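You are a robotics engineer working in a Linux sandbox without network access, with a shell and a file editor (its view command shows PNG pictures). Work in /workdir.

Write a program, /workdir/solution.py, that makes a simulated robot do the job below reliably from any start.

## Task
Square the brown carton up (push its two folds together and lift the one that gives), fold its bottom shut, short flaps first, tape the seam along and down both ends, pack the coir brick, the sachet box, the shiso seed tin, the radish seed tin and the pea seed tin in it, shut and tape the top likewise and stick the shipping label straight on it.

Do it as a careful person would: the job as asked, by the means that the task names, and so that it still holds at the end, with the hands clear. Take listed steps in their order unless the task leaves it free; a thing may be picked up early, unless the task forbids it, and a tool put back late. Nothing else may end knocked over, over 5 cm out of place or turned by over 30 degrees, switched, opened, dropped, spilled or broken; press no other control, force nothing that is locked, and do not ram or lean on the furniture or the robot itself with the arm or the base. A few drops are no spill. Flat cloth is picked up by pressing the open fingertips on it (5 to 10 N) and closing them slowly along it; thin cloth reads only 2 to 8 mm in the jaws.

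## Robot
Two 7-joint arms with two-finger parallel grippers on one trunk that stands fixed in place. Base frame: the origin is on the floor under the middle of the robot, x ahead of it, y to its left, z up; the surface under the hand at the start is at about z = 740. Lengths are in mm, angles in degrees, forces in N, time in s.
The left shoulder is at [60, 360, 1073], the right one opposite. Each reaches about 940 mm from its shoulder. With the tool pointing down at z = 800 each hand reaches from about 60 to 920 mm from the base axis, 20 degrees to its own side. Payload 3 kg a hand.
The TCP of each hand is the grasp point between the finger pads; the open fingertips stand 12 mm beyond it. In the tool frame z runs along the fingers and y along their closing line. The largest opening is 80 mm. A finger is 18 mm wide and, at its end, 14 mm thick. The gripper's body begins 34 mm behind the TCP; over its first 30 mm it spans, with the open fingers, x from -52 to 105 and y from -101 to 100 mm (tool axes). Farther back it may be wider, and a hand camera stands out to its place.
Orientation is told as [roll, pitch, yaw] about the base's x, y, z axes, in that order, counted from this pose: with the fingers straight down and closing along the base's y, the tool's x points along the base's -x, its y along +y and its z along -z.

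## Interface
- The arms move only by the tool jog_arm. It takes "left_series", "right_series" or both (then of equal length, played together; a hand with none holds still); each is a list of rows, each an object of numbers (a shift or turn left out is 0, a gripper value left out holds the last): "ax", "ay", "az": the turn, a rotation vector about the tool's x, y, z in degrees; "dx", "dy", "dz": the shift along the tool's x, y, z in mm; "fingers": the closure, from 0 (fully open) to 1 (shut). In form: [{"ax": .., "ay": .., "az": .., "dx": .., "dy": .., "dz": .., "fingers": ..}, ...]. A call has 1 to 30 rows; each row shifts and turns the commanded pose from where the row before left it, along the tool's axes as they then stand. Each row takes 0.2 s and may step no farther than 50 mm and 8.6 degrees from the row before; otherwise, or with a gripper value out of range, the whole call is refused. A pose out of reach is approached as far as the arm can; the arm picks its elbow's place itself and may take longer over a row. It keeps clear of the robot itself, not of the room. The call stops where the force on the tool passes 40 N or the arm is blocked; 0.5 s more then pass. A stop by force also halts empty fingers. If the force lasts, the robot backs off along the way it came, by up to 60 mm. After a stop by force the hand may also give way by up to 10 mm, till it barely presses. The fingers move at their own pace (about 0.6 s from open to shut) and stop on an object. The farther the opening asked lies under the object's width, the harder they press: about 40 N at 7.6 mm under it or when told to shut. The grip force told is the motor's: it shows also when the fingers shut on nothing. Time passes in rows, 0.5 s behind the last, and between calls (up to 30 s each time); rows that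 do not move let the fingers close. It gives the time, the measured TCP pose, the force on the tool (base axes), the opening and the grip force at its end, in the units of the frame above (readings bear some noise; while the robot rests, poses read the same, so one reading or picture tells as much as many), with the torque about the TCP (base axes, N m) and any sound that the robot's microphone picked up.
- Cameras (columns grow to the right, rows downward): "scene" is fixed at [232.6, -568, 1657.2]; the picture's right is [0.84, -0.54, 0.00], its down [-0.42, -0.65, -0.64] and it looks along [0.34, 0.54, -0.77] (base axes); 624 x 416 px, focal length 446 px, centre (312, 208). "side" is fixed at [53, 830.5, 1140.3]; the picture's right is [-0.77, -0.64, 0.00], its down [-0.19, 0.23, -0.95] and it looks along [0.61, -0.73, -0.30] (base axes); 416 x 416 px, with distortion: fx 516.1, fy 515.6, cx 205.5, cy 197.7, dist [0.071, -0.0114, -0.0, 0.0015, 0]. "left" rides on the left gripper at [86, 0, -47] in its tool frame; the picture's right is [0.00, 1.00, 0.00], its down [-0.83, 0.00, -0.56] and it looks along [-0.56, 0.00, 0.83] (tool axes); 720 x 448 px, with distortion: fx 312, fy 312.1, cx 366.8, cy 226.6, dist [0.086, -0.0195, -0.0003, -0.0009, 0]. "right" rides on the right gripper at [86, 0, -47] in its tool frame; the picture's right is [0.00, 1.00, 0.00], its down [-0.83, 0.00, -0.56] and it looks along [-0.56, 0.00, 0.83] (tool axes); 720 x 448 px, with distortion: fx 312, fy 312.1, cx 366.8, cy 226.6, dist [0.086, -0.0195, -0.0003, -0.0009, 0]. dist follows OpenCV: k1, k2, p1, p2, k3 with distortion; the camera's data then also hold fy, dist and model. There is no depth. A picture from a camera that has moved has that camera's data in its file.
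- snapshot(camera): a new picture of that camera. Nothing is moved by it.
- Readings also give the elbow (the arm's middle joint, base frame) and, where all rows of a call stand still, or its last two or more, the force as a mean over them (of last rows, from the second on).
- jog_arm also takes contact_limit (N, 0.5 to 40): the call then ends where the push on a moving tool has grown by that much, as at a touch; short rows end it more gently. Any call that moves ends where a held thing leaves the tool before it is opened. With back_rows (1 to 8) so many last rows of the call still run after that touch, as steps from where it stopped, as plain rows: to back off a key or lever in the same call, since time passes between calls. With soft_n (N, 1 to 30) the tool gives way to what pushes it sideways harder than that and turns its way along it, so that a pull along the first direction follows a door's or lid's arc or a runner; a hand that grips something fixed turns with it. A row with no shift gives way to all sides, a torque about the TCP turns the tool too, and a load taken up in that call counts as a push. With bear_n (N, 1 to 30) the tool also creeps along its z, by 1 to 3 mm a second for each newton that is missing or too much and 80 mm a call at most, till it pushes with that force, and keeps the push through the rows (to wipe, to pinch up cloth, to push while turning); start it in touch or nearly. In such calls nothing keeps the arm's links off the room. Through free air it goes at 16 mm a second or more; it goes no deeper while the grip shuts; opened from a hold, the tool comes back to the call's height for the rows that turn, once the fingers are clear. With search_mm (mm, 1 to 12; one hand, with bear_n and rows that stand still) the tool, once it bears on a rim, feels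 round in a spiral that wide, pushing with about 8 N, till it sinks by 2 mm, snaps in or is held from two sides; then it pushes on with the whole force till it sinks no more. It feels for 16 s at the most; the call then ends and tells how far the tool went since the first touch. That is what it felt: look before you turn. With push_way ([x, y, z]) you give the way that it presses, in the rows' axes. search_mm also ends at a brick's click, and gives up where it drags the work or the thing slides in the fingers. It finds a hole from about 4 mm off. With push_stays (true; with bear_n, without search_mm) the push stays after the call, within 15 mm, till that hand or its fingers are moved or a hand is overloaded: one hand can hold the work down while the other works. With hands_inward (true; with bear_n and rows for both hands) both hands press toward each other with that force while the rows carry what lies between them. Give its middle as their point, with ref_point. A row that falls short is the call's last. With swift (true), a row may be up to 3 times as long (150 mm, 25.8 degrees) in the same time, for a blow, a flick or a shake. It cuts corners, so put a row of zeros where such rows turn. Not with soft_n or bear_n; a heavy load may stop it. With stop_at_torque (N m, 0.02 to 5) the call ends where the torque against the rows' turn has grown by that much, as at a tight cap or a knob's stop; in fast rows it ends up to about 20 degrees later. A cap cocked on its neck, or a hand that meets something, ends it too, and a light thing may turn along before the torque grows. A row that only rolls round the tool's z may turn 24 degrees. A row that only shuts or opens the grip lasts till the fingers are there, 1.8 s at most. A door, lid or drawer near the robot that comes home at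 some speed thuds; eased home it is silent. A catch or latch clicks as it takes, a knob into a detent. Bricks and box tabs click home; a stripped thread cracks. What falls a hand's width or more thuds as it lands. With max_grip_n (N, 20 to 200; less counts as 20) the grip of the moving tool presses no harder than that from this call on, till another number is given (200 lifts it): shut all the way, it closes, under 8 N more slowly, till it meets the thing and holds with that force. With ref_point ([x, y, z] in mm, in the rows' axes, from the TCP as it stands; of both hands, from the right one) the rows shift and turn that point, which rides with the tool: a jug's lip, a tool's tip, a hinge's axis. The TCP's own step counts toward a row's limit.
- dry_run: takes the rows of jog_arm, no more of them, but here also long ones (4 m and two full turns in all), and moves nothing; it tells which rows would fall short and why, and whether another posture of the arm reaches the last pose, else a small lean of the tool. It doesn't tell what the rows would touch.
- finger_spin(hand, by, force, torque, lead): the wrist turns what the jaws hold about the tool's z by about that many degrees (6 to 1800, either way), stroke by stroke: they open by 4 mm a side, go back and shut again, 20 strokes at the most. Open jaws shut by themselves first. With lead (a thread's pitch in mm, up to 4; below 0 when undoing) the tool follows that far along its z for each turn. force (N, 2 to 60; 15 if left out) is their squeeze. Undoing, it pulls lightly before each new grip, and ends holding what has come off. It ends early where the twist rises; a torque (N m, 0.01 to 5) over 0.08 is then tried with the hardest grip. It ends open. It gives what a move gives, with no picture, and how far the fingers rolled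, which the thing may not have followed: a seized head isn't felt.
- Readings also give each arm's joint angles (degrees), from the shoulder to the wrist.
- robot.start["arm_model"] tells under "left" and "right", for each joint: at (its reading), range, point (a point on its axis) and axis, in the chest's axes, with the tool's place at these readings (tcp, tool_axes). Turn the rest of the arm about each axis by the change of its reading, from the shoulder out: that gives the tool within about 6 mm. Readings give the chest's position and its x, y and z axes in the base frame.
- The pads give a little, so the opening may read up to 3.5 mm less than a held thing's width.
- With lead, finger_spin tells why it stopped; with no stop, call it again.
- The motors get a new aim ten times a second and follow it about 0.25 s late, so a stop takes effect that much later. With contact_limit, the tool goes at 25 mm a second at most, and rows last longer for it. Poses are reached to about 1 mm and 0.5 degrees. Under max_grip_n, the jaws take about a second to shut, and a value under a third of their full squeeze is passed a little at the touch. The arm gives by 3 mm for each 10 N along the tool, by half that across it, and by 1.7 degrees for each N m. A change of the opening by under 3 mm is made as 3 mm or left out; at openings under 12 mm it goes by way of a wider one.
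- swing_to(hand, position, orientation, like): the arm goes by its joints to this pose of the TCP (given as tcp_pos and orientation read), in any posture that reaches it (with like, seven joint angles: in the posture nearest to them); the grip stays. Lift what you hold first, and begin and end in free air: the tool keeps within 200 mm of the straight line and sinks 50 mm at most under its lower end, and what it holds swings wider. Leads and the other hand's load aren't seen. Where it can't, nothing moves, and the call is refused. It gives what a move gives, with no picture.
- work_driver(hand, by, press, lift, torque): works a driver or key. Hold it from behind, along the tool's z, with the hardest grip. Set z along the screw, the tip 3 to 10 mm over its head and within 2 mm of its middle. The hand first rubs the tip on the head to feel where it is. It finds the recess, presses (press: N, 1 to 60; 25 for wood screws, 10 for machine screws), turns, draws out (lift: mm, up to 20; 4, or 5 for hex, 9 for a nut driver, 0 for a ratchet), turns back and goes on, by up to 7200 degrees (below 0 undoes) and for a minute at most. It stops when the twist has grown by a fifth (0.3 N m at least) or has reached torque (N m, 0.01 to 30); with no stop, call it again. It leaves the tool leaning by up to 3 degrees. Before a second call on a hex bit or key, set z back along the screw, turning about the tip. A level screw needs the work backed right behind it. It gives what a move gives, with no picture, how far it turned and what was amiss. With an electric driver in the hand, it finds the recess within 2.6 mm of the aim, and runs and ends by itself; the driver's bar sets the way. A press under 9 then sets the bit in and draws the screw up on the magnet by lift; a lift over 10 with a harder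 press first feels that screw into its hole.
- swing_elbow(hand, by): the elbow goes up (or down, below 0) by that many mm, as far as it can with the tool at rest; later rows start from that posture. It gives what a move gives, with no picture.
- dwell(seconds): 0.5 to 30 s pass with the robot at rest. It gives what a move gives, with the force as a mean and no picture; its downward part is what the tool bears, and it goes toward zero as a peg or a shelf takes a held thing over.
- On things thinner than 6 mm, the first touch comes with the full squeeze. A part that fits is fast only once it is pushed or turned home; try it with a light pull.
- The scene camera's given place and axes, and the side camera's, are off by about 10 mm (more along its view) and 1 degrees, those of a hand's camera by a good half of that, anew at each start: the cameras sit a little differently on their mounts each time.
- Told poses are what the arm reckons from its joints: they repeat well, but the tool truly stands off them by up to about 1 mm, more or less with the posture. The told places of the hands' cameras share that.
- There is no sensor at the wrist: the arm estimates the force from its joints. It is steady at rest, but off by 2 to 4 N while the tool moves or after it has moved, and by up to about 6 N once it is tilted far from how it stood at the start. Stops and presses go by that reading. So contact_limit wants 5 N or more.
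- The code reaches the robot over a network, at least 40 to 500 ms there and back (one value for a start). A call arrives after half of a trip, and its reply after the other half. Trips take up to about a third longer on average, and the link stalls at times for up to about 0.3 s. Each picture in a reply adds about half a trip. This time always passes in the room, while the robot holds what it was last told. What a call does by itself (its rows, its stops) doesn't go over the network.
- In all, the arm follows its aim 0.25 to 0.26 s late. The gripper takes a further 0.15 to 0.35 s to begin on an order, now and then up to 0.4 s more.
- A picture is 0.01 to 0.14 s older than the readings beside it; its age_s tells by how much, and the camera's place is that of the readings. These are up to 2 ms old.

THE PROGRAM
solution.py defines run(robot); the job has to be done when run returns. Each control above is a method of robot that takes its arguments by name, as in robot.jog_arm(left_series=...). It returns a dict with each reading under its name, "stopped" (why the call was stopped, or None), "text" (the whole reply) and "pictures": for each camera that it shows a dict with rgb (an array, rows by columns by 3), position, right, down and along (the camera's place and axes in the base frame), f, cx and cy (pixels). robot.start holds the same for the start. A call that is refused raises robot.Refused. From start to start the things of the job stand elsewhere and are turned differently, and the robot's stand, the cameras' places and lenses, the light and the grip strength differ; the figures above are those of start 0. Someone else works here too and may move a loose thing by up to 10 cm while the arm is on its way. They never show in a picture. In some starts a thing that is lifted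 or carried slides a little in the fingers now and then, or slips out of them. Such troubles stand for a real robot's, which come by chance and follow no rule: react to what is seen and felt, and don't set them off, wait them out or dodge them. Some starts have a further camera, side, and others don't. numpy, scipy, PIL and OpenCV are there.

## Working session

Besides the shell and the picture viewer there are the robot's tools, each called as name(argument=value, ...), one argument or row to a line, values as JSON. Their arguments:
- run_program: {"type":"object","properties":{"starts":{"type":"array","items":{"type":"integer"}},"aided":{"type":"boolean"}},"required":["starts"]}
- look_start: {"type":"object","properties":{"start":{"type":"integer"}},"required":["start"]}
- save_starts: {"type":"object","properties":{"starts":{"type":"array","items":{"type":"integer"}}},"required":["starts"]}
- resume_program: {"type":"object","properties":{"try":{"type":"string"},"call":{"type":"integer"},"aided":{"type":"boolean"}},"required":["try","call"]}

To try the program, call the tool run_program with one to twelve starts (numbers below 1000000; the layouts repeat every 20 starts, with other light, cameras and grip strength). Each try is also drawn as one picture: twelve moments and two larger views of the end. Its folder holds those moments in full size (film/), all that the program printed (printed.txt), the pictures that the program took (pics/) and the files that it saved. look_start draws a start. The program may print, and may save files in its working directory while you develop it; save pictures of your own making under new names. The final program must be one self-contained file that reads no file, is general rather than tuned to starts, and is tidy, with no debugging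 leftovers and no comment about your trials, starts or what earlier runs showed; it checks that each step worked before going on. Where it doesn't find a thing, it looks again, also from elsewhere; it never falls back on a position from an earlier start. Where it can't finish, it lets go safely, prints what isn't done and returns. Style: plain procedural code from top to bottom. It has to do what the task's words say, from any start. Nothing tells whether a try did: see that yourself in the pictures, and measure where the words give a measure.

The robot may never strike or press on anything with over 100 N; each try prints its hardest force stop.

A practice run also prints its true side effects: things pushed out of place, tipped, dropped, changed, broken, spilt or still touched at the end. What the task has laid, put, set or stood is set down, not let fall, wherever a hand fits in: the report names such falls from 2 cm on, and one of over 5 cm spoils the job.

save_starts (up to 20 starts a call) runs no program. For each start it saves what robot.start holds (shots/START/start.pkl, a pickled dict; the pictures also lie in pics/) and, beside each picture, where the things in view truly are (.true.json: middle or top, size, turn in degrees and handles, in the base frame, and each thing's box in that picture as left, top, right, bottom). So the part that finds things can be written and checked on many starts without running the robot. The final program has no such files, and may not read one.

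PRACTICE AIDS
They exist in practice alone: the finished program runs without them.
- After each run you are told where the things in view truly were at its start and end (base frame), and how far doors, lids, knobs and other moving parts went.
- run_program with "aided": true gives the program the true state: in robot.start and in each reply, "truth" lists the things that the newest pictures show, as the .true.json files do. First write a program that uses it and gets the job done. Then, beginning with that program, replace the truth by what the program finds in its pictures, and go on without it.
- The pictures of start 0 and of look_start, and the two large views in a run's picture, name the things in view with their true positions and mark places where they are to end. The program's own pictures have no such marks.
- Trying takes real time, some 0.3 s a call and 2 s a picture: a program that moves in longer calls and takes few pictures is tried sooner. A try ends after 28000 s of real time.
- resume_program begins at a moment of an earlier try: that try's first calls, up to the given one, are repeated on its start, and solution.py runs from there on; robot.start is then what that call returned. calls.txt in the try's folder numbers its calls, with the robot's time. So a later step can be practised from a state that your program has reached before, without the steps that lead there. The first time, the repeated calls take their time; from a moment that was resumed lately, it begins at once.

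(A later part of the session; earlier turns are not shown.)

```bash
cd /workdir; ls; ls dev dev/src; wc -l dev/src/*.py; cat dev/mk.sh; cat dev/rep.sh
```

```text
__pycache__
dev
pics
runs
shots
solution.py
start0
dev:
arm.py
b1.py
b2.py
c1.py
c10.py
c2.py
c3.py
c4.py
c5.py
c6.py
c7.py
c8.py
c9.py
cl0.py
e1.py
e10.py
e11.py
e12.py
e13.py
e14.py
e15.py
e16.py
e17.py
e18.py
e19.py
e2.py
e20.py
e21.py
e22.py
e23.py
e24.py
e25.py
e26.py
e27.py
e28.py
e29.py
e3.py
e30.py
e31.py
e4.py
e5.py
e6.py
e7.py
e8.py
e9.py
ed.py
end0.py
fl0.py
gun0.py
h1.py
h2.py
h3.py
h4.py
h5.py
h6.py
k1.py
k10.py
k11.py
k12.py
k13.py
k14.py
k15.py
k16.py
k17.py
k18.py
k19.py
k2.py
k20.py
k21.py
k3.py
k4.py
k5.py
k6.py
k7.py
k8.py
k9.py
kin.py
kin2.py
kin_stub.py
last.sh
lay.py
lay2.py
layouts.pkl
layouts.py
lg.sh
lib0.py
mk.sh
mk2.sh
mont.py
off.py
off2.py
pack_snug.py
rep.sh
see_sift.py
sq0.py
src
src_aided
sw.py
top.py
top2.py
tp.py
truth_all.pkl
v1.py
v2.py
v3.py
vh.py
vis.py

dev/src:
arm.py
carry.py
core.py
dbg.py
find.py
fit.py
flaps.py
hold.py
job.py
label.py
old
pack.py
see.py
shapes.py
square.py
t1.py
tape.py
  177 dev/src/arm.py
  125 dev/src/carry.py
  202 dev/src/core.py
  104 dev/src/dbg.py
  157 dev/src/find.py
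  135 dev/src/fit.py
   87 dev/src/flaps.py
   84 dev/src/hold.py
   44 dev/src/job.py
   94 dev/src/label.py
  119 dev/src/pack.py
   46 dev/src/see.py
   76 dev/src/shapes.py
   77 dev/src/square.py
   24 dev/src/t1.py
  150 dev/src/tape.py
 1701 total
#!/bin/bash
# mk.sh [final | trial.py]
cd /workdir/dev/src; f="core.py arm.py see.py fit.py shapes.py find.py hold.py square.py carry.py flaps.py tape.py pack.py label.py job.py"
if [ "$1" = final ]; then cat $f > /workdir/solution.py; else cat $f dbg.py $@ > /workdir/solution.py; fi
python3 -m py_compile /workdir/solution.py && echo ok; python3 -m pyflakes /workdir/solution.py 2>/dev/null | head
#!/bin/bash
# rep.sh NNN : digest of a batch
cd /workdir/runs; for d in $1_*; do echo == $d; cat $d/printed.txt | cut -c1-200; grep -E "TROUBLE|CRASH|END|refused|tight|heard|stopped|labelled T|MOVED|calibrated|out of reach" $d/log.txt | grep -vE "MOVED (coir|sachet|shiso|radish|pea|spare tape|shipping)|changed by as much" | cut -c1-260 | head -${2:-14}; done; date
```

```bash
cd /workdir/dev/src; cat pack.py
```

```text
# ---------------------------------------------------------------- packing

# Each good's width and height; its middle's place in the carton as it is let go; how far it leans then, so that the gripper
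# passes over the end wall; how far the gripper is pitched, so that its camera passes over the long wall; how deep it is held.
GOODS = {
    'coir brick': (52, 34, V(22.5, 26, 775), 18, 22, 12),
    'sachet box': (48, 30, V(-26, 33.5, 780.5), 10.5, 16, 8),
    'shiso seed tin': (54, 40, V(-19, -49, 778), 14, 22, 12),
    'radish seed tin': (54, 40, V(0, 43, 801), 0, 15, 17),
    'pea seed tin': (54, 40, V(0, -15, 804), 0, 15, 17),
}


def shows_in_carton(name, view):
    """Whether a picture shows a patch of a good's colour inside the carton."""
    grid = plan_grid(V(0, 0, 785), 100, 2)[:, 15:-15] @ Rz(S['heading']).T + S['centre']
    return 4 * (sample(likeness(view, LOOKS[name]['colour']) * view['seen'], project(view, grid)) > 0.5).sum() > 400


def on_its_side(name):
    """The look of a good that has tipped over about its y axis."""
    size, height = GOODS[name][:2]
    parts = [TIN_BAND] if 'tin' in name else [part - V(0, 0, height / 2) for part in LOOKS[name]['parts']]
    return rigid(LOOKS[name]['colour'], 0.7, 90, *[part @ Ry(90).T + V(0, 0, size / 2) for part in parts], height=ground)


def stand_up(name, views):
    """Pushes a good that lies on its side over by its upper edge; a tin from the end at which its lid shows."""
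    figures = S['at'][name]
    base, size = ground(*figures[:2]), GOODS[name][0]
    lid = disc(0, 0, 25.3, 24.2) @ Ry(90).T + V(0, 0, size / 2)
    heading = max(figures[2] + V(0, 180), key=lambda heading: coverage(laid([lid], *figures[:2], heading, base), views, LOOKS[name]['colour']))
    good = flat(V(*figures[:2], base + size + 6), heading)
    way = [within(good, (V(x, 0, up), Rz(nearest(0, -heading, 90)) @ DOWN)) for x, up in ((50, 150), (50, 0), (-15, 0), (-15, 150))]
    ready('left', way)
    go('left', way[1], opening=0, mm=20)
    go('left', way[2], mm=4)
    go('left', way[3])
    S['at'][name] = V(*within(good, flat(V(-45, 0, 0), 0))[0][:2], nearest(heading, 0, 180))


def look_for_stray(name):
    """Looks for a good that has left the fingers: in the carton, then round where it was lost, then on the board."""
    ready('left', [looking_at('left', S['centre'], VIEWPOINTS[1])])
    if shows_in_carton(name, snap('left')):
        return S['packed'].add(name)
    looks = {'upright': LOOKS[name], 'on its side': on_its_side(name)}
    if 'tin' in name:
        looks['upturned'] = rigid(LOOKS[name]['colour'], 0.33, 0, TIN_BAND + V(0, 0, 25.3), height=ground)
    S['upturned'].pop(name, None)
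    for guess in (S['at'][name], S['at']['picking board']):
        views = look_round({'left': guess})['left']
        fits = {stance: locate(look, guess, views, 250) for stance, look in looks.items()}
        stance = max(fits, key=lambda stance: fits[stance][0] * looks[stance]['clear'])
        quality, figures = fits[stance]
        if quality > FITS:
            S['at'][name] = figures
            if stance == 'on its side':
                stand_up(name, views)
            if stance == 'upturned':
                S['upturned'][name] = looks[stance]
            return
    raise Trouble('the %s has fallen out of sight' % name)


def tin_heading(name, at, wanted):
    """The heading nearest to the wanted one at which the fingers pass between a tin and the others."""
    def finger_room(heading):
        fingers = at[:2] + np.outer((43, -43), (-sind(heading), cosd(heading)))
        others = [S['at'][other][:2] for other in GOODS if other != name and other not in S['packed']]
        return min([np.linalg.norm(fingers - other, axis=1).min() for other in others] + [44])

    return max(range(-80, 81, 5), key=lambda heading: finger_room(heading) - 0.01 * abs(heading - wanted))


def pack(name):
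    """Takes a good with the left hand and sets it down in its place in the carton."""
    size, height, slot, lean, pitch, bite = GOODS[name]
    box = flat(find_carton()[0], S['heading'] - S['skew'] + 180)
    facing = -90 if slot[1] > 0 or not lean else 90
    grip = place(Ry(pitch) @ DOWN, V(0, 0, 12), V(0, 0, height / 2 - bite))
    drop = within(box, within((slot, Ry(-np.sign(slot[0]) * lean) @ Rz(facing)), grip))
    over = shifted(drop, box[1] @ V(0, -8 * np.sign(slot[1]) * bool(lean), 150))
    yaw = nearest(heading_of(box) + facing, 0, 360)

    def way_for(good):
        heading = tin_heading(name, good, yaw) if 'tin' in name else nearest(good[2] + 90, yaw / 2, 180)
        pick = within(flat(V(*good[:2], ground(*good[:2]) + height / 2), heading), grip)
        return [raised(pick, 170), raised(pick, 110), pick, raised(pick, 150), over, drop]

    pick, *to_carton = approach('left', name, size + 18, way_for)[2:5]
    make_sure_of_carton()
    take('left', name, pick, size)
    S['astray'].add(name)
    follow('left', to_carton)
    go('left', raised(over, -100), mm=20)
    go('left', raised(drop, 38), drop, mm=4, contact_limit=7)
    settle()
    if S['left'][0][2] > drop[0][2] + 15 or abs(width('left') - size) > 5:
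        raise Trouble('the %s did not reach its place' % name)
    release('left', size + 5)
    settle()
    go('left', shifted(drop, box[1] @ V(-np.sign(slot[0]) * 30 * sind(lean), 0, 30)), mm=8)
    go('left', over)
    if name in S['upturned'] or shows_in_carton(name, snap('left')):
        S['packed'].add(name)


def pack_goods():
    def get_in(name):
        if name in S['astray']:
            look_for_stray(name)
        if name not in S['packed']:
            pack(name)

    for name in GOODS:
        achieve(lambda: name in S['packed'], lambda: get_in(name))
```

```bash
cd /workdir/dev/src; cat core.py arm.py
```

```text
"""Makes up a flat carton, tapes its bottom, packs five goods in it, tapes its top and labels it."""
from contextlib import suppress

import cv2
import numpy as np
from scipy.optimize import least_squares
from scipy.spatial.transform import Rotation as Rot

TABLE = 740.0
SHELF_HEIGHT = 1378.0  # of the lamp under the shelf that overhangs the back of the table
HANDS = ('left', 'right')
SIDE = {'left': 1, 'right': -1}
OTHER = {'left': 'right', 'right': 'left'}
DOWN = np.diag([-1.0, 1.0, -1.0])  # tool axes with the fingers straight down

S = {}  # the robot, its latest reply, the commanded poses and what has been found


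class Trouble(Exception):
    """A try did not work out."""


class FellShort(Trouble):
    """An arm could not follow its way."""


class Failure(Exception):
    """A step did not work out in several tries."""


# ---------------------------------------------------------------- geometry

def V(*a):
    return np.array(a, float)


def unit(v):
    return np.array(v, float) / np.linalg.norm(v)


def sind(a):
    return np.sin(np.radians(a))


def cosd(a):
    return np.cos(np.radians(a))


def Rx(a):
    return Rot.from_euler('x', a, degrees=True).as_matrix()


def Ry(a):
    return Rot.from_euler('y', a, degrees=True).as_matrix()


def Rz(a):
    return Rot.from_euler('z', a, degrees=True).as_matrix()


def angles_of(R):
    """Roll, pitch and yaw."""
    yaw = np.degrees(np.arctan2(R[1, 0], R[0, 0]))
    rest = Rz(-yaw) @ R
    return np.degrees([np.arctan2(-rest[1, 2], rest[1, 1]), np.arctan2(-rest[2, 0], rest[0, 0])]).tolist() + [float(yaw)]


def nearest(angle, to, period):
    """The same angle, give or take whole periods, as near as can be to another."""
    return angle - period * np.round((angle - to) / period)


def frame(z, x):
    """Axes with this z and with their x as near as can be to that one."""
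    z = unit(z)
    x = unit(x - z * np.dot(x, z))
    return np.column_stack([x, np.cross(z, x), z])


def place(R, on_tool, at):
    """The pose with tool axes R that puts a point of the tool at a place."""
    return at - R @ on_tool, R


def within(base, pose):
    """A pose given in the axes of another one, told in the base frame."""
    return base[0] + base[1] @ pose[0], base[1] @ pose[1]


def flat(at, heading):
    return np.array(at, float), Rz(heading)


def lying_at(figures, height=0):
    """The pose of a thing whose figures are x, y and heading."""
    return flat(V(*figures[:2], height), figures[2])


def heading_of(pose):
    return angles_of(pose[1])[2]


def shifted(pose, by):
    return pose[0] + by, pose[1]


def raised(pose, by):
    return shifted(pose, V(0, 0, by))


def turn_between(a, b):
    return Rot.from_matrix(a[1].T @ b[1]).as_rotvec()


def between(a, b, t):
    return a[0] + (b[0] - a[0]) * t, a[1] @ Rot.from_rotvec(turn_between(a, b) * t).as_matrix()


def fractions(a, b, mm, deg):
    """Even steps from pose a to pose b, none longer than mm or deg."""
    n = max(np.linalg.norm(b[0] - a[0]) / mm, np.degrees(np.linalg.norm(turn_between(a, b))) / deg, 1)
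    return np.arange(1, np.ceil(n) + 1) / np.ceil(n)


# ---------------------------------------------------------------- moving

def act(control, **arguments):
    try:
        S['reply'] = getattr(S['robot'], control)(**arguments)
    except S['robot'].Refused as refusal:
        raise Trouble(refusal)
    return S['reply']


def pose_of(hand):
    turn = Rot.from_euler('xyz', S['reply'][hand + '_orientation'], degrees=True)
    return np.array(S['reply'][hand + '_tcp_pos'], float), turn.as_matrix() @ DOWN


def force(hand):
    return np.array(S['reply'][hand + '_force'], float)


def width(hand):
    return S['reply'][hand + '_gripper_width']


def joints(hand):
    return np.array(S['reply'][hand + '_joint angles'], float)


def row(a, b):
    shift, turn = a[1].T @ (b[0] - a[0]), np.degrees(turn_between(a, b))
    return dict(zip(('dx', 'dy', 'dz', 'ax', 'ay', 'az'), map(float, [*shift, *turn])))


def move(ways, mm=40, deg=8, opening=None, **options):
    """Takes each hand in ways through its list of poses, all in step. Tells whether a touch ended the move."""
    poses = {hand: [S[hand]] for hand in ways}
    for aims in zip(*ways.values()):
        legs = {hand: (poses[hand][-1], aim) for hand, aim in zip(ways, aims)}
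        steps = max((fractions(*leg, mm, deg) for leg in legs.values()), key=len)
        for hand, leg in legs.items():
            poses[hand] += [between(*leg, t) for t in steps]
    rows = {hand: [row(a, b) for a, b in zip(way, way[1:])] for hand, way in poses.items()}
    if opening is not None:
        for hand in rows:
            rows[hand][0]['fingers'] = 1 - opening / 80
    count = min(map(len, rows.values()))
    batch = int(np.ceil(count / np.ceil(count / 30)))
    for i in range(0, count, batch):
        reply = act('jog_arm', **{hand + '_series': rows[hand][i:i + batch] for hand in rows}, **options)
        if reply['stopped'] or 'out of reach' in reply['text']:
            for hand in ways:
                S[hand] = pose_of(hand)
                if hand + ' hand out of reach' in reply['text']:
                    S['dead ends'][hand].append(joints(hand))
            if not reply['stopped']:
                raise FellShort('a hand fell short of its aim')
            if 'contact_limit' in options and 'left the tool' not in reply['stopped']:
                return True
            raise Trouble(reply['stopped'])
    for hand, way in poses.items():
        S[hand] = way[-1]
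    return False


def go(hand, *poses, **options):
    return move({hand: poses}, **options)


def both(pairs, **options):
    """Takes the two hands through a list of (left, right) poses."""
    return move(dict(zip(HANDS, zip(*pairs))), **options)


def set_opening(hands, opening):
    act('jog_arm', **{hand + '_series': [{'fingers': 1 - opening / 80}] for hand in hands})


def settle():
    act('jog_arm', left_series=[{}] * 3, right_series=[{}] * 3)


# ---------------------------------------------------------------- postures

GRIPPER = [V(0, 0, -240), V(0, 0, -150), V(0, 65, -70), V(0, -65, -70), V(60, 0, -65), V(0, 0, -35)]  # balls that cover a hand


def chain(hand, q):
    """TCP places, tool axes, joint points and joint axes of an arm, for many sets of joint angles at once."""
    model, chest = S['model'][hand], S['chest']
    turn, offset = np.tile(np.eye(3), (len(q), 1, 1)), np.zeros((len(q), 3))
    points, axes = [], []
    for i in range(7):
        point, axis = model['point'][i] + chest, unit(model['axis'][i])
        points.append(turn @ point + offset)
        axes.append(turn @ axis)
        turn = turn @ Rot.from_rotvec(np.radians(q[:, i:i + 1] - model['at'][i]) * axis).as_matrix()
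        offset = points[-1] - turn @ point
    return turn @ (model['tcp'] + chest) + offset, turn @ np.transpose(model['tool_axes']), np.stack(points, 1), np.stack(axes, 1)


def solve(hand, pose, q, rounds, bounded=False):
    """Moves the joint angles to a pose by least steps, as the arm does. Gives them, what each set misses by and how far it is from singular."""
    low, high = np.transpose(S['model'][hand]['range'])
    for _ in range(rounds):
        p, R, points, axes = chain(hand, q)
        miss = np.hstack([(pose[0] - p) / 300, Rot.from_matrix(pose[1] @ R.transpose(0, 2, 1)).as_rotvec()])
        J = np.concatenate([np.cross(axes, (p[:, None] - points) / 300), axes], 2)
        step = J @ np.linalg.solve(J.transpose(0, 2, 1) @ J + 1e-3 * np.eye(6), miss[..., None])
        q = q + np.degrees(np.clip(step[..., 0], -0.4, 0.4))
        if bounded:
            q = np.clip(q, low, high)
    return q, np.linalg.norm(miss, axis=1) * 300, np.linalg.svd(J, compute_uv=False)[:, -1]


def limbs(hand, q):
    """Centres of balls, about 60 mm in radius, that cover the arm (eight), the gripper and what it holds."""
    p, R, points, _ = chain(hand, q)
    shoulder, elbow, wrist = points[:, 1], points[:, 3], points[:, 4]
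    upper = [shoulder + (elbow - shoulder) * t for t in (0.5, 1)]
    fore = [elbow + (wrist - elbow) * t for t in (0.25, 0.5, 0.75, 1)]
    tool = [p + R @ at for at in GRIPPER + S['load'][hand]]
    return np.stack(upper + fore + tool, 1)


def leeway(hand, q, others):
    """Degrees to each joint's limit and to where the arm has got stuck, then half the mm to the mast, the other arm's column, the table, the shelf and the other arm's balls."""
    low, high = np.transpose(S['model'][hand]['range'])
    balls = limbs(hand, q)
    x, y, z = balls.transpose(2, 0, 1)
    mast = np.hypot(x + 150, y) - 110
    column = np.sqrt((x - 60) ** 2 + (y + SIDE[hand] * 360) ** 2 + np.maximum(z - 1100, 0) ** 2) - 170
    table = np.minimum(z[:, :6].min(1) - 110, z[:, 6:8].min(1) - 85) - TABLE
    shelf = np.hypot(np.maximum(S['shelf'] - x, 0), np.maximum(SHELF_HEIGHT - z, 0)) - 62
    apart = np.linalg.norm(balls[:, :6, None] - others, axis=3).min((1, 2)) - 170
    stuck = abs(q[:, None] - np.reshape(S['dead ends'][hand], (-1, 7))).max(2).min(1, initial=999) - 15
    return np.column_stack([np.minimum(q - low, high - q), stuck, np.column_stack([mast.min(1), column.min(1), table, shelf.min(1), apart]) / 2])


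def postures(hand, poses, others, q=None):
    """Follows a list of poses from many postures, while the other hand follows another. Gives the joint angles along the way and each posture's least leeway."""
    if q is None:
        low, high = np.transpose(S['model'][hand]['range'])
        q = low + (high - low) * np.random.default_rng(0).uniform(0.1, 0.9, (200, 7))
        q = solve(hand, poses[0], q, 30, bounded=True)[0]
    way, least, other_q = [], np.full((len(q), 14), 999.0), joints(OTHER[hand])[None]
    other_is_ready = np.allclose(others[0][0], S[OTHER[hand]][0])
    legs = zip(poses, poses[1:], others, others[1:])
    for pose, other in [(poses[0], others[0])] + [(between(a, b, t), between(c, d, t)) for a, b, c, d in legs for t in fractions(a, b, 50, 10)]:
        q, miss, regular = solve(hand, pose, q, 4)
        way.append(q)
        other_q = solve(OTHER[hand], other, other_q, 3)[0]
        balls = limbs(OTHER[hand], other_q)[0] if other_is_ready else other[0] + GRIPPER @ other[1].T
        least = np.minimum(least, np.column_stack([leeway(hand, q, balls), np.where(miss < 3, 120 * regular - 8, -99)]))
    return np.stack(way, 1), least


def room(hand, q):
    """Half the mm that each posture keeps from the carton, the leaflet, the low things, the other arm and what is fixed."""
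    balls, others = limbs(hand, q), limbs(OTHER[hand], joints(OTHER[hand])[None])[0]
    x, y, z = balls.transpose(2, 0, 1)
    carton = np.hypot(np.maximum(np.hypot(x - S['centre'][0], y - S['centre'][1]) - 140, 0), np.maximum(z - 995, 0))
    leaflet = np.hypot(np.maximum(S['shelf'] + 150 - x, 0), np.maximum(z - 1005, 0))
    apart = np.linalg.norm(balls[:, :, None] - others, axis=3).min((1, 2))
    fixed = 2 * leeway(hand, q, others)[:, 8:].min(1)
    return np.minimum.reduce([carton.min(1) - 50, leaflet.min(1) - 50, z.min(1) - 880, apart - 130, fixed]) / 2


def swing_leeway(hand, start, ends):
    """The least room on the way by the joints between one posture and each of many."""
    return np.min([room(hand, start + (ends - start) * t) for t in np.linspace(0, 1, 17)[1:-1]], 0)


def swing(hand, q):
    """Takes an arm to a posture along the straight way of its joints, in short swings. Tells whether it got there."""
    start = joints(hand)
    count = int(np.ceil(abs(q - start).max() / 45))
    for step in np.linspace(start, q, count + 1)[1:]:
        p, R = (part[0] for part in chain(hand, step[None])[:2])
        turn = angles_of(R @ DOWN)
        try:
            stopped = act('swing_to', hand=hand, position=p.tolist(), orientation=turn, like=step.tolist())['stopped']
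        except Trouble:
            continue
        S[hand] = pose_of(hand)
        if stopped:
            raise Trouble(stopped)
        if abs(joints(hand) - step).max() > 60:
            break
    return abs(joints(hand) - q).max() < 25


def swings_to(hand, q, seed):
    """The postures to pass on the way to posture q, in one swing or two, and the least leeway on that way."""
    now = joints(hand)
    single = swing_leeway(hand, now, q[None])[0]
    if single > 12 and not seed:
        return [q], single
    low, high = np.transpose(S['model'][hand]['range'])
    detours = np.random.default_rng(seed).normal(0, 22, (400, 7))
    halts = np.clip((now + q) / 2 + detours, low + 15, high - 15)
    least = np.minimum(swing_leeway(hand, now, halts), swing_leeway(hand, q, halts))
    best = np.argmax(np.minimum(least, 15) - 0.05 * np.linalg.norm(detours, axis=1))
    return ([halts[best], q], least[best]) if seed or least[best] > single + 3 else ([q], single)


def aside(hand, pose):
    """The same pose, high up and on the hand's own side of the carton, where it may turn freely."""
    x, y, z = pose[0]
    return V(np.clip(x, 440 + 60 * max(pose[1][0, 2], 0), 620), S['centre'][1] + SIDE[hand] * max(SIDE[hand] * (y - S['centre'][1]), 250), max(z, 1030)), pose[1]


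def withdraw(*hands):
    ways = {hand: [aside(hand, S[hand])] for hand in hands if np.linalg.norm(aside(hand, S[hand])[0] - S[hand][0]) > 30}
    if ways:
        move(ways)


def prepare(hand, poses, others):
    """Brings a hand to the first of these poses, in a posture from which it can follow them all while the other hand follows its own."""
    for attempt in range(4):
        now = joints(hand)
        direct = postures(hand, [S[hand]] + poses, others[:1] + others, now[None])[1].min()
        if direct > 12:
            break
        way, least = postures(hand, poses, others)
        first, along = way[:, 0], least.min(1)
        merit = np.minimum(along, 20) - 0.012 * abs(first - now).sum(1)
        plans = []
        for i in np.argsort(-merit):
            if along[i] > direct + 2 and len(plans) < 5 and all(abs(first[i] - plan[1][-1]).max() > 25 for plan in plans):
                halts, free = swings_to(hand, first[i], attempt)
                plans.append((min(merit[i], free + 5) - len(halts), halts, free))
        if not plans:
            break
        merit, halts, free = max(plans, key=lambda plan: plan[0])
        if free > -10 and all(swing(hand, q) for q in halts):
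            break
    go(hand, poses[0])


def get_ready(ways):
    """Brings each hand in ways through free air to the first of its poses, so that it can follow them all."""
    with suppress(FellShort):
        withdraw(*ways)
    round_trips = {hand: [aside(hand, poses[0]), *poses, aside(hand, poses[-1])] for hand, poses in ways.items()}
    for hand, poses in round_trips.items():
        prepare(hand, poses, round_trips.get(OTHER[hand], [S[OTHER[hand]]] * len(poses)))
    move({hand: poses[:1] for hand, poses in ways.items()})


def ready(hand, poses):
    get_ready({hand: poses})


def ready_both(pairs):
    get_ready(dict(zip(HANDS, zip(*pairs))))
```

```bash
cd /workdir/dev/src; cat see.py fit.py shapes.py find.py
```

```text
# ---------------------------------------------------------------- pictures

def develop(hand, picture):
    """A hand camera's picture, freed of distortion, with the camera as told and a mask of what the fingers leave in view."""
    K = np.array([[picture['f'], 0, picture['cx']], [0, picture.get('fy', picture['f']), picture['cy']], [0, 0, 1]], float)
    size = picture['rgb'].shape[1::-1]
    maps = cv2.initUndistortRectifyMap(K, V(*picture.get('dist', [0] * 5)), None, K, size, cv2.CV_32FC1)
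    axes = Rot.from_matrix(np.column_stack([picture['right'], picture['down'], picture['along']])).as_matrix()
    view = dict(hand=hand, K=K, camera=(V(*picture['position']), axes), likeness={})
    view['rgb'] = cv2.remap(picture['rgb'].astype(np.float32), *maps, cv2.INTER_CUBIC)
    view['seen'] = cv2.remap(np.ones(size[::-1], np.float32), *maps, cv2.INTER_NEAREST)
    (at, R), half = pose_of(hand), width(hand) / 2
    for side in (1, -1):
        finger = [at + R @ V(x, side * (half + y), z) for x in (-13, 13) for y, z in ((-4, 16), (22, 16), (-4, -34), (44, -34))]
        cv2.fillConvexPoly(view['seen'], cv2.convexHull(project(view, finger).astype(np.int32)), 0)
    view['seen'] = cv2.erode(view['seen'], np.ones((7, 7)), borderValue=0)
    return view


def snap(hand):
    return corrected(develop(hand, S['robot'].snapshot(camera=hand)['pictures'][hand]), S['camera error'].get(hand, np.zeros(6)))


def corrected(view, error):
    """The same picture, with its camera shifted and turned by six figures."""
    return dict(view, camera=within(view['camera'], (error[:3], Rot.from_rotvec(np.radians(error[3:])).as_matrix())))


def project(view, points):
    at, axes = view['camera']
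    ray = (np.asarray(points) - at) @ axes @ view['K'].T
    return ray[..., :2] / np.maximum(ray[..., 2:], 10)


def sample(image, pixels):
    """The image's values at a two-dimensional array of pixel places, and 0 outside it."""
    return cv2.remap(image, pixels.astype(np.float32), None, cv2.INTER_LINEAR)


def plan_grid(centre, reach, step):
    """A level grid of points round a place, laid out as seen from above."""
    offsets = np.arange(-reach, reach + step / 2, step)
    x, y = np.meshgrid(offsets, offsets, indexing='ij')
    return centre + np.dstack([x, y, 0 * x])


# ---------------------------------------------------------------- finding shapes in pictures

CAMERA_SPREAD = V(5, 5, 8, 0.6, 0.6, 0.6)  # how far a hand's camera may sit off its told place and axes

# Ranges of hue (degrees), saturation and brightness, with the table's grey taken as neutral and 1.
COLOURS = {
    'card': ((17, 46), (0.22, 2), (0.1, 9)),
    'coir': ((12, 28), (0.45, 2), (0.1, 1.25)),
    'yellow': ((40, 64), (0.27, 2), (0.7, 9)),
    'purple': ((-68, -20), (0.13, 2), (0.2, 9)),
    'red': ((-15, 11), (0.18, 2), (0.3, 9)),
    'green': ((78, 140), (0.14, 2), (0.2, 9)),
    'white': ((-999, 999), (-1, 0.24), (1.28, 9)),
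    'pale': ((-999, 999), (-1, 0.14), (1.25, 9)),
}


def likeness(view, colour):
    """How well each pixel matches a colour, from 0 to 1."""
    if colour not in view['likeness']:
        balanced = np.maximum(cv2.GaussianBlur(view['rgb'], (0, 0), 0.8), 1) / S['grey'][view['hand']]
        hue, saturation, brightness = cv2.split(cv2.cvtColor(balanced.astype(np.float32), cv2.COLOR_RGB2HSV))
        ranges = zip(((hue + 100) % 360 - 100, saturation, brightness), COLOURS[colour], (6, 0.1, 0.3))
        view['likeness'][colour] = np.prod([np.clip(np.minimum(value - low, high - value) / blur + 0.5, 0, 1) for value, (low, high), blur in ranges], 0)
    return view['likeness'][colour]


def outline(parts, view):
    """Points along the visible outline of some convex parts, each as a blend of their corners, and the outward direction at each."""
    corners = project(view, np.concatenate(parts)).clip(-2000, 2000)
    solid, unity = np.zeros_like(view['seen']), np.eye(len(corners))
    blends, normals, first = [], [], 0
    for part in parts:
        hull = first + cv2.convexHull(corners[first:first + len(part)].astype(np.float32), returnPoints=False)[:, 0]
        cv2.fillConvexPoly(solid, np.int32(corners[hull] * 16), 1, shift=4)
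        first += len(part)
        for a, b in zip(hull, np.roll(hull, -1)):
            (dx, dy), length = corners[b] - corners[a], np.linalg.norm(corners[b] - corners[a])
            count = int(length / 4 + 0.6)
            blends += [unity[a] + (unity[b] - unity[a]) * (k + 0.5) / count for k in range(count)]
            normals += [(dy / length, -dx / length)] * count if count else []
    blends, normals = np.reshape(blends, (-1, len(corners))), np.reshape(normals, (-1, 2))
    pixels = project(view, blends @ np.concatenate(parts))
    outer = sample(solid, (pixels + 3 * normals)[None])[0] < 0.1
    visible = outer & (sample(view['seen'], pixels[None])[0] > 0.9)
    return blends[visible], normals[visible], pixels[visible], outer.sum()


def edges(parts, view, colour, reach):
    """Where the thing's colour ends near each point of its outline, and how clear an edge that is."""
    blends, normals, pixels, whole = outline(parts, view)
    steps = np.arange(-reach - 3, reach + 3.1, 0.5)
    lines = np.vstack([pixels[:, None] + normals[:, None] * steps[:, None], np.zeros((1, len(steps), 2))])
    alike, rgb = sample(likeness(view, colour), lines)[:-1], sample(view['rgb'], lines)[:-1]
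    drop = np.maximum(alike[:, :-12] + alike[:, 1:-11] - alike[:, 11:-1] - alike[:, 12:], 0) / 2
    contrast = np.linalg.norm(rgb[:, 4:-8] - rgb[:, 8:-4], axis=2) * (sample(view['seen'], lines)[:-1, 6:-6] > 0.9)
    strength = contrast * (drop > 0.3)
    best = np.argmax(np.sqrt(strength) * drop / (1 + (steps[6:-6] / reach) ** 2), 1)
    near = (abs(np.arange(strength.shape[1]) - best[:, None]) <= 3) * strength ** 3 + 1e-9
    offset = near @ steps[6:-6] / near.sum(1)
    rows = np.arange(len(best))
    return blends, normals, pixels + normals * offset[:, None], drop[rows, best] * (strength[rows, best] > 4), whole


def fit_all(things, guesses, views):
    """Fits the outlines of things to the pictures, and with them the error of any camera that is not yet calibrated.

    Gives the things' figures, each camera's error and the share of outline that lies on edges."""
    loose = {view['hand'] for view in views} - set(S['camera error'])
    guesses = [*guesses, np.zeros(6), np.zeros(6)]
    spread = np.concatenate([thing['spread'] for thing in things] + [CAMERA_SPREAD * (hand in loose) for hand in HANDS])
    guess, change = np.concatenate(guesses), np.zeros(len(spread))

    def unpack(change):
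        *figures, left, right = np.split(guess + change * spread, np.cumsum([len(part) for part in guesses[:-1]]))
        return figures, {'left': left, 'right': right}

    def scene(change):
        figures, errors = unpack(change)
        cameras = [corrected(view, errors[view['hand']]) for view in views]
        return [(parts, view, colour) for parts, colour in [(t['shape'](*f), t['colour']) for t, f in zip(things, figures)] for view in cameras]

    def misses(change):
        return np.concatenate([((project(view, blends @ np.concatenate(parts)) - pixels) * normals).sum(1)
                               for (parts, view, _), (blends, normals, pixels, *_) in zip(scene(change), found)])

    for reach in (16, 12, 8, 5, 3, 2):
        found = [edges(*sight, reach) for sight in scene(change)]
        clear, miss = np.concatenate([edge[3] for edge in found]), misses(change)
        slopes = np.column_stack([misses(change + 0.01 * step) - miss if step @ spread else 0 * miss for step in np.eye(len(guess))]) / 0.01
        step = np.zeros(len(guess))
        for scale in np.geomspace(reach, 0.2 * reach + 0.3, 6):
            weighted = slopes.T * clear / (1 + ((miss + slopes @ step) / scale) ** 2) ** 2
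            step = -np.linalg.solve(weighted @ slopes + 4 * np.eye(len(guess)), weighted @ miss + 4 * change)
        change += step
    on_edges = ((abs(miss + slopes @ step) < 1.3) & (clear > 0)).sum()
    return *unpack(change), on_edges / max(len(miss), 0.6 * sum(edge[4] for edge in found), 1)


def fit(thing, guess, views):
    figures, _, share = fit_all([thing], [guess], views)
    return share / thing['clear'], figures[0]


def likely_places(thing, guess, views, reach, turn):
    """The few places and headings within reach at which a thing falls on its colour and its surroundings do not."""
    offsets = plan_grid(V(0, 0, 0), reach, max(reach / 30, 4)).reshape(-1, 3)
    rng, scores, moves = np.random.default_rng(0), [], []

    def share(points):
        pixels = [project(view, points + offsets[:, None]) for view in views]
        seen = sum(sample(view['seen'], px).mean(1) for view, px in zip(views, pixels))
        return sum(sample(likeness(view, thing['colour']) * view['seen'], px).mean(1) for view, px in zip(views, pixels)) / (seen + 0.3)

    for by in np.linspace(-turn, turn, 2 * int(np.ceil(turn / 12)) + 1):
        parts = thing['shape'](*guess[:2], guess[2] + by, *guess[3:])
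        inside = np.concatenate([rng.dirichlet(np.full(len(part), 1.5 / len(part)), 120 // len(parts)) @ part for part in parts])
        rim = np.concatenate([(part + np.roll(part, k, 0)) / 2 for part in parts for k in (0, 2)])
        scores.append(share(inside) - 0.8 * share(rim + 0.5 * (rim - rim.mean(0))))
        moves.append(offsets + V(0, 0, by))
    scores, moves, best = np.concatenate(scores), np.concatenate(moves), []
    for _ in range(6):
        best.append(moves[np.argmax(scores)])
        scores[np.linalg.norm(moves - best[-1], axis=1) < 27] = -1
    return [guess + np.pad(by, (0, len(guess) - 3)) for by in best]


def locate(thing, guess, views, reach=130):
    """Finds a thing near where it is guessed to be. Gives how well it fits, near 1 if well, and its figures: x, y, heading and any more."""
    fits = [fit(thing, guess, views)]
    if fits[0][0] < 0.8:
        fits += [fit(thing, start, views) for start in likely_places(thing, guess, views, reach, thing['turn'])]
    return fit(thing, max(fits, key=lambda result: result[0])[1], views)


# ---------------------------------------------------------------- the shapes of things, as lists of convex parts

HALF_LENGTH, HALF_WIDTH = 113.75, 78.5  # of the carton, outside
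TOPS = {'bottom up': 918.75, 'upright': 845.5}  # the height of the carton's face that is on top
BOARD_TOP, GUN_MIDDLE, FEEDER_TOP = 746.0, 769.0, 815.0


def block(xs, ys, zs):
    return np.array([(x, y, z) for x in xs for y in ys for z in zs], float)


def disc(x, y, z, radius):
    return np.array([(x + radius * cosd(a), y + radius * sind(a), z) for a in range(0, 360, 15)])


def laid(parts, x, y, heading, z=0):
    turn = Rz(heading).T
    return [part @ turn + V(x, y, z) for part in parts]


def off_board(points):
    """How far points lie outside the picking board's rim."""
    middle, axes = lying_at(S['at']['picking board'])
    return (abs((points - middle) @ axes)[..., :2] - V(95, 140)).max(-1)


def ground(x, y):
    """The height of what a good stands on there."""
    return TABLE if 'picking board' in S['at'] and off_board(V(x, y, 0)) > 0 else BOARD_TOP


def rigid(colour, clear, turn, *parts, height=lambda x, y: 0):
    """A thing of one colour that lies level; clear is the share of its outline that stands out, turn how far it may be turned."""
    def shape(x, y, heading):
        return laid(parts, x, y, heading, height(x, y))
    return dict(shape=shape, parts=parts, colour=colour, clear=clear, turn=turn, spread=V(20, 20, 10))


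def tube_shape(x, y, heading, lean):
    """The opened carton, lying on an end wall with its long walls leaning. x and y are those of its middle at height 900."""
    parts = [block((-50.5, 50.5), (-78.5, 78.5), (0, 226)), block((-126.5, 126.5), (-78.5, 78.5), (4, 222)), block((-123, 123), (-73, 73), (0, 226))]
    slant = np.array([(1, 0, 0), (0, 1, 0), (0, sind(lean), cosd(lean))])
    return laid([part @ slant + V(0, (TABLE - 900) * slant[2, 1] / slant[2, 2], TABLE) for part in parts], x, y, heading)


def standing(top):
    """The standing carton, its end walls skewed by shear, with the angles of the two long flaps and the two short ones on top."""
    def shape(x, y, heading, shear, *flaps):
        parts = [block((-112, 112), (-78, 78), (TABLE - 0.5, top))]
        for angle, turn, (hinge, drop, half) in zip(flaps, (90, -90, 180, 0), [(77, 1.75, 107.5)] * 2 + [(112, 5.75, 72)] * 2):
            parts.append((block((-1.75, 1.75), (-half, half), (0, 75)) @ Ry(-angle).T + V(hinge, 0, top - drop)) @ Rz(turn).T)
        return laid([part + np.outer(part[:, 1], V(sind(shear), 0, 0)) for part in parts], x, y, heading)
    return dict(shape=shape, colour='card', clear=0.9, turn=36, spread=V(20, 20, 10, 3, 15, 15, 15, 15))


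LABEL = block((-50.3, 50.3), (-38.3, 38.3), (0,))
COIR_END = np.vstack([block((-25.7, 25.7), (24, 49.7), (33,)), block((-25.7, 25.7), (49.7,), (0.5,))])  # what shows beside the paper band
TIN_BAND = np.vstack([disc(0, 0, z, 26.7) for z in (-12.3, 12.3)])  # the coloured part of a tin's side
LOOKS = {
    'flat': rigid('card', 0.85, 36, block((-50.5, 50.5), (-182, 184), (741, 747)), block((-126.5, 126.5), (-179, 35), (744, 752)),
                  block((-123.5, 123.5), (35, 181), (744, 749))),
    'tube': dict(shape=tube_shape, colour='card', clear=0.8, turn=36, spread=V(20, 20, 10, 10)),
    'bottom up': standing(TOPS['bottom up']),
    'on end': rigid('card', 0.85, 36, block((-89.5, 89.5), (-78, 78), (TABLE, 966))),
    'upright': standing(TOPS['upright']),
    'picking board': rigid('pale', 0.75, 90, block((-95, 95), (-140, 140), (744, BOARD_TOP))),
    'coir brick': rigid('coir', 0.8, 90, COIR_END, COIR_END * V(1, -1, 1), height=ground),
    'sachet box': rigid('yellow', 0.95, 90, block((-23.8, 23.8), (-42.3, 42.3), (0, 29.5)), height=ground),
    'shiso seed tin': rigid('purple', 0.9, 0, disc(0, 0, 40, 24.2), height=ground),
    'radish seed tin': rigid('red', 0.9, 0, disc(0, 0, 40, 24.2), height=ground),
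    'pea seed tin': rigid('green', 0.9, 0, disc(0, 0, 40, 24.2), height=ground),
    'tape gun': rigid('red', 0.95, 72, block((-152.5, -22.5), (-28, -7), (754.5, 783)), disc(36.4, 9.6, 794, 38)),
    'label': rigid('white', 0.95, 36, LABEL + V(0, 0, FEEDER_TOP)),
}


# ---------------------------------------------------------------- looking for things

FITS = 0.6  # a thing counts as found where it fits better than this
VIEWPOINTS = [(V(-120, 0, 290), 0), (V(-10, 110, 270), -70), (V(-190, 40, 240), -15), (V(-10, -110, 270), 70), (V(30, 0, 290), 0)]


def looking_at(hand, target, viewpoint):
    """The pose in which a hand's camera looks at a place from a viewpoint: an offset from it, and a heading."""
    offset, heading = viewpoint[0] * V(1, SIDE[hand], 1), viewpoint[1] * SIDE[hand]
    target = np.clip(V(*target[:2], 770), V(460, -480, 0), V(580, 450, 999))
    return place(frame(-offset, Rz(heading) @ V(-1, 0, 0)) @ Ry(34.2), V(86, 0, -47), target + offset)


def look_round(targets):
    """Takes pictures from all the viewpoints round each hand's target."""
    ways = {hand: [looking_at(hand, target, viewpoint) for viewpoint in VIEWPOINTS] for hand, target in targets.items()}
    get_ready(ways)
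    views = {hand: [] for hand in ways}
    for k in range(len(VIEWPOINTS)):
        with suppress(FellShort):
            move({hand: [way[k]] for hand, way in ways.items()})
        for hand in ways:
            views[hand].append(snap(hand))
    return views


def look_of(name):
    return S['upturned'].get(name, LOOKS[name])


def find(hand, name, guess, views, reach=130):
    """Finds a thing in these pictures or else in new ones from elsewhere, and notes where it is."""
    look = look_of(name)
    quality, figures = locate(look, guess, views, reach)
    for viewpoint in VIEWPOINTS:
        if quality < FITS:
            ready(hand, [looking_at(hand, guess, viewpoint)])
            quality, figures = locate(look, guess, [snap(hand)], 250)
    if quality < FITS:
        raise Trouble('the %s is not to be seen' % name)
    S['at'][name] = figures


def approach(hand, name, opening, way_for):
    """Brings a hand through the first two poses of a way that depends on where a thing is, till it is seen to stay there. Gives the way."""
    stays = False
    for _ in range(5):
        was = S['at'][name]
        ready(hand, way_for(was))
        go(hand, way_for(was)[1], opening=opening)
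        if stays:
            return way_for(was)
        settle()
        there = S['reply']
        find(hand, name, was, [snap(hand)])
        stays = (abs(S['at'][name] - was) < 8).all()
        if stays and S['reply'] is there:
            return way_for(S['at'][name])
    raise Trouble('the %s does not stay in its place' % name)


def table_grey(views, middle):
    grid = plan_grid(V(*middle[:2], TABLE), 220, 10)
    return np.median(np.concatenate([sample(view['rgb'], project(view, grid))[sample(view['seen'], project(view, grid)) > 0.9] for view in views]), 0)


def calibrate(hand, names, guess, views):
    """Learns how a hand's camera is off, from the things that show clearly in its views. Gives the views corrected."""
    S['grey'][hand] = table_grey(views, guess)
    found = [(LOOKS[name], *locate(LOOKS[name], S['at'].get(name, guess), views[:1], 160)) for name in names]
    things, guesses = zip((LOOKS['flat'], carton_guess('flat')), *[(thing, figures) for thing, quality, figures in found if quality > FITS])
    _, errors, share = fit_all(things, guesses, views)
    if share < 0.3 or len(things) < 2:
        raise Trouble('the views of the %s camera do not agree' % hand)
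    S['camera error'][hand] = errors[hand]
    return [corrected(view, errors[hand]) for view in views]


def survey():
    """Looks at both sides of the table from all round, calibrates the hands' cameras and finds the things."""
    middles = {hand: V(540, 370 * SIDE[hand], 0) for hand in HANDS}
    S['at'], S['camera error'] = {}, {}
    ready_both([[looking_at(hand, middles[hand], (V(-150, 0, 310), 0)) for hand in HANDS]])
    set_opening(HANDS, 80)
    first = {hand: [snap(hand)] for hand in HANDS}
    S['grey'] = {hand: table_grey(first[hand], middles[hand]) for hand in HANDS}
    middles['left'] = np.median([locate(LOOKS[name], middles['left'], first['left'], 250)[1] for name in GOODS], 0) * V(1, 1, 0)
    find('right', 'tape gun', middles['right'], first['right'], 250)
    find('right', 'label', S['at']['tape gun'] * V(1, 1, 0) + V(25, -175, 0), first['right'], 75)
    middles['right'], S['shelf'] = (S['at']['tape gun'] + S['at']['label']) / 2, S['at']['label'][0] + 45
    views = look_round(middles)
    find_carton()
    for hand, names in ('left', list(GOODS)), ('right', ['tape gun', 'label']):
        views[hand] = calibrate(hand, names, middles[hand], views[hand])
        for name in names:
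            find(hand, name, S['at'].get(name, middles[hand]), views[hand], 160)
    find('left', 'picking board', np.mean([S['at'][name] for name in GOODS], 0) * V(1, 1, 0) + V(0, 0, S['at']['sachet box'][2]), views['left'], 60)
    x, gun = S['at']['label'][0], clear_of_feeder(S['at']['tape gun'], 3)
    S['spot'], S['seen at'] = V(np.clip(550, x - 100, x + 15), gun[1] + 272, 0), None


def carton_guess(form):
    return V(*S['centre'][:2], S['heading'], S['skew'], *S['flaps'])[:len(LOOKS[form]['spread'])]


def coverage(parts, views, colour):
    """The pixels of a colour that the parts cover, less those of other colours."""
    total = 0
    for view in views:
        solid = np.zeros_like(view['seen'])
        for part in parts:
            cv2.fillConvexPoly(solid, cv2.convexHull(np.int32(project(view, part).clip(-2000, 2000) * 16)), 1, shift=4)
        total += np.vdot(solid * view['seen'], likeness(view, colour) - 0.5)
    return total


def locate_carton(form, views, reach, turn):
    """Finds the carton in one of its forms, and tries every angle for each flap on its top."""
    _, figures = locate(dict(LOOKS[form], turn=turn), carton_guess(form), views, reach)
    for k in range(4, len(figures)):
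        trials = [np.where(np.arange(8) == k, angle, figures) for angle in [figures[k], *range(-90, 91, 6)]]
        scores = [coverage(LOOKS[form]['shape'](*trial), views, 'card') for trial in trials]
        if max(scores) > scores[0] + 150:
            figures = trials[np.argmax(scores)]
    return *fit(LOOKS[form], figures, views), form


def find_carton(*new_forms):
    """Gives the carton's pose. If a hand has moved since it was last seen, looks for it with both, in its last form or a new one."""
    for shift, *scope in ((-20, 130, 36), (-80, 250, 90), (30, 250, 90)):
        if S['seen at'] is not S['reply']:
            ready_both([[(S['centre'] + V(shift, 230 * SIDE[hand], 1075), Rx(-20 * SIDE[hand]) @ Rz(-90 * SIDE[hand]) @ DOWN) for hand in HANDS]])
            set_opening(['left'] if S['pinching'] else HANDS, 80)
            S['views'] = [snap(hand) for hand in HANDS]
            quality, figures, form = max((locate_carton(form, S['views'], *scope) for form in {S['form'], *new_forms}), key=lambda found: found[0])
            if quality > FITS:
                x, y, heading, skew, *flaps = np.pad(figures, (0, 8 - len(figures)))
                S.update(centre=V(x, y, 0), heading=nearest(heading, -5, 180), skew=skew, flaps=np.minimum(flaps, 90), form=form, top=TOPS.get(form))
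                S['seen at'] = S['reply']
    if S['seen at'] is not S['reply']:
        raise Trouble('the carton is not to be seen')
    return flat(S['centre'], S['heading'])


def has_form(form):
    find_carton(form)
    return S['form'] == form


def make_sure_of_carton():
    """Looks from where the hands are whether someone has moved the carton."""
    guess = carton_guess(S['form'])
    quality, figures = locate(LOOKS[S['form']], guess, [snap(hand) for hand in HANDS])
    if quality > 0.5 and np.linalg.norm(figures[:2] - guess[:2]) > 12:
        raise Trouble('the carton has been moved')
```

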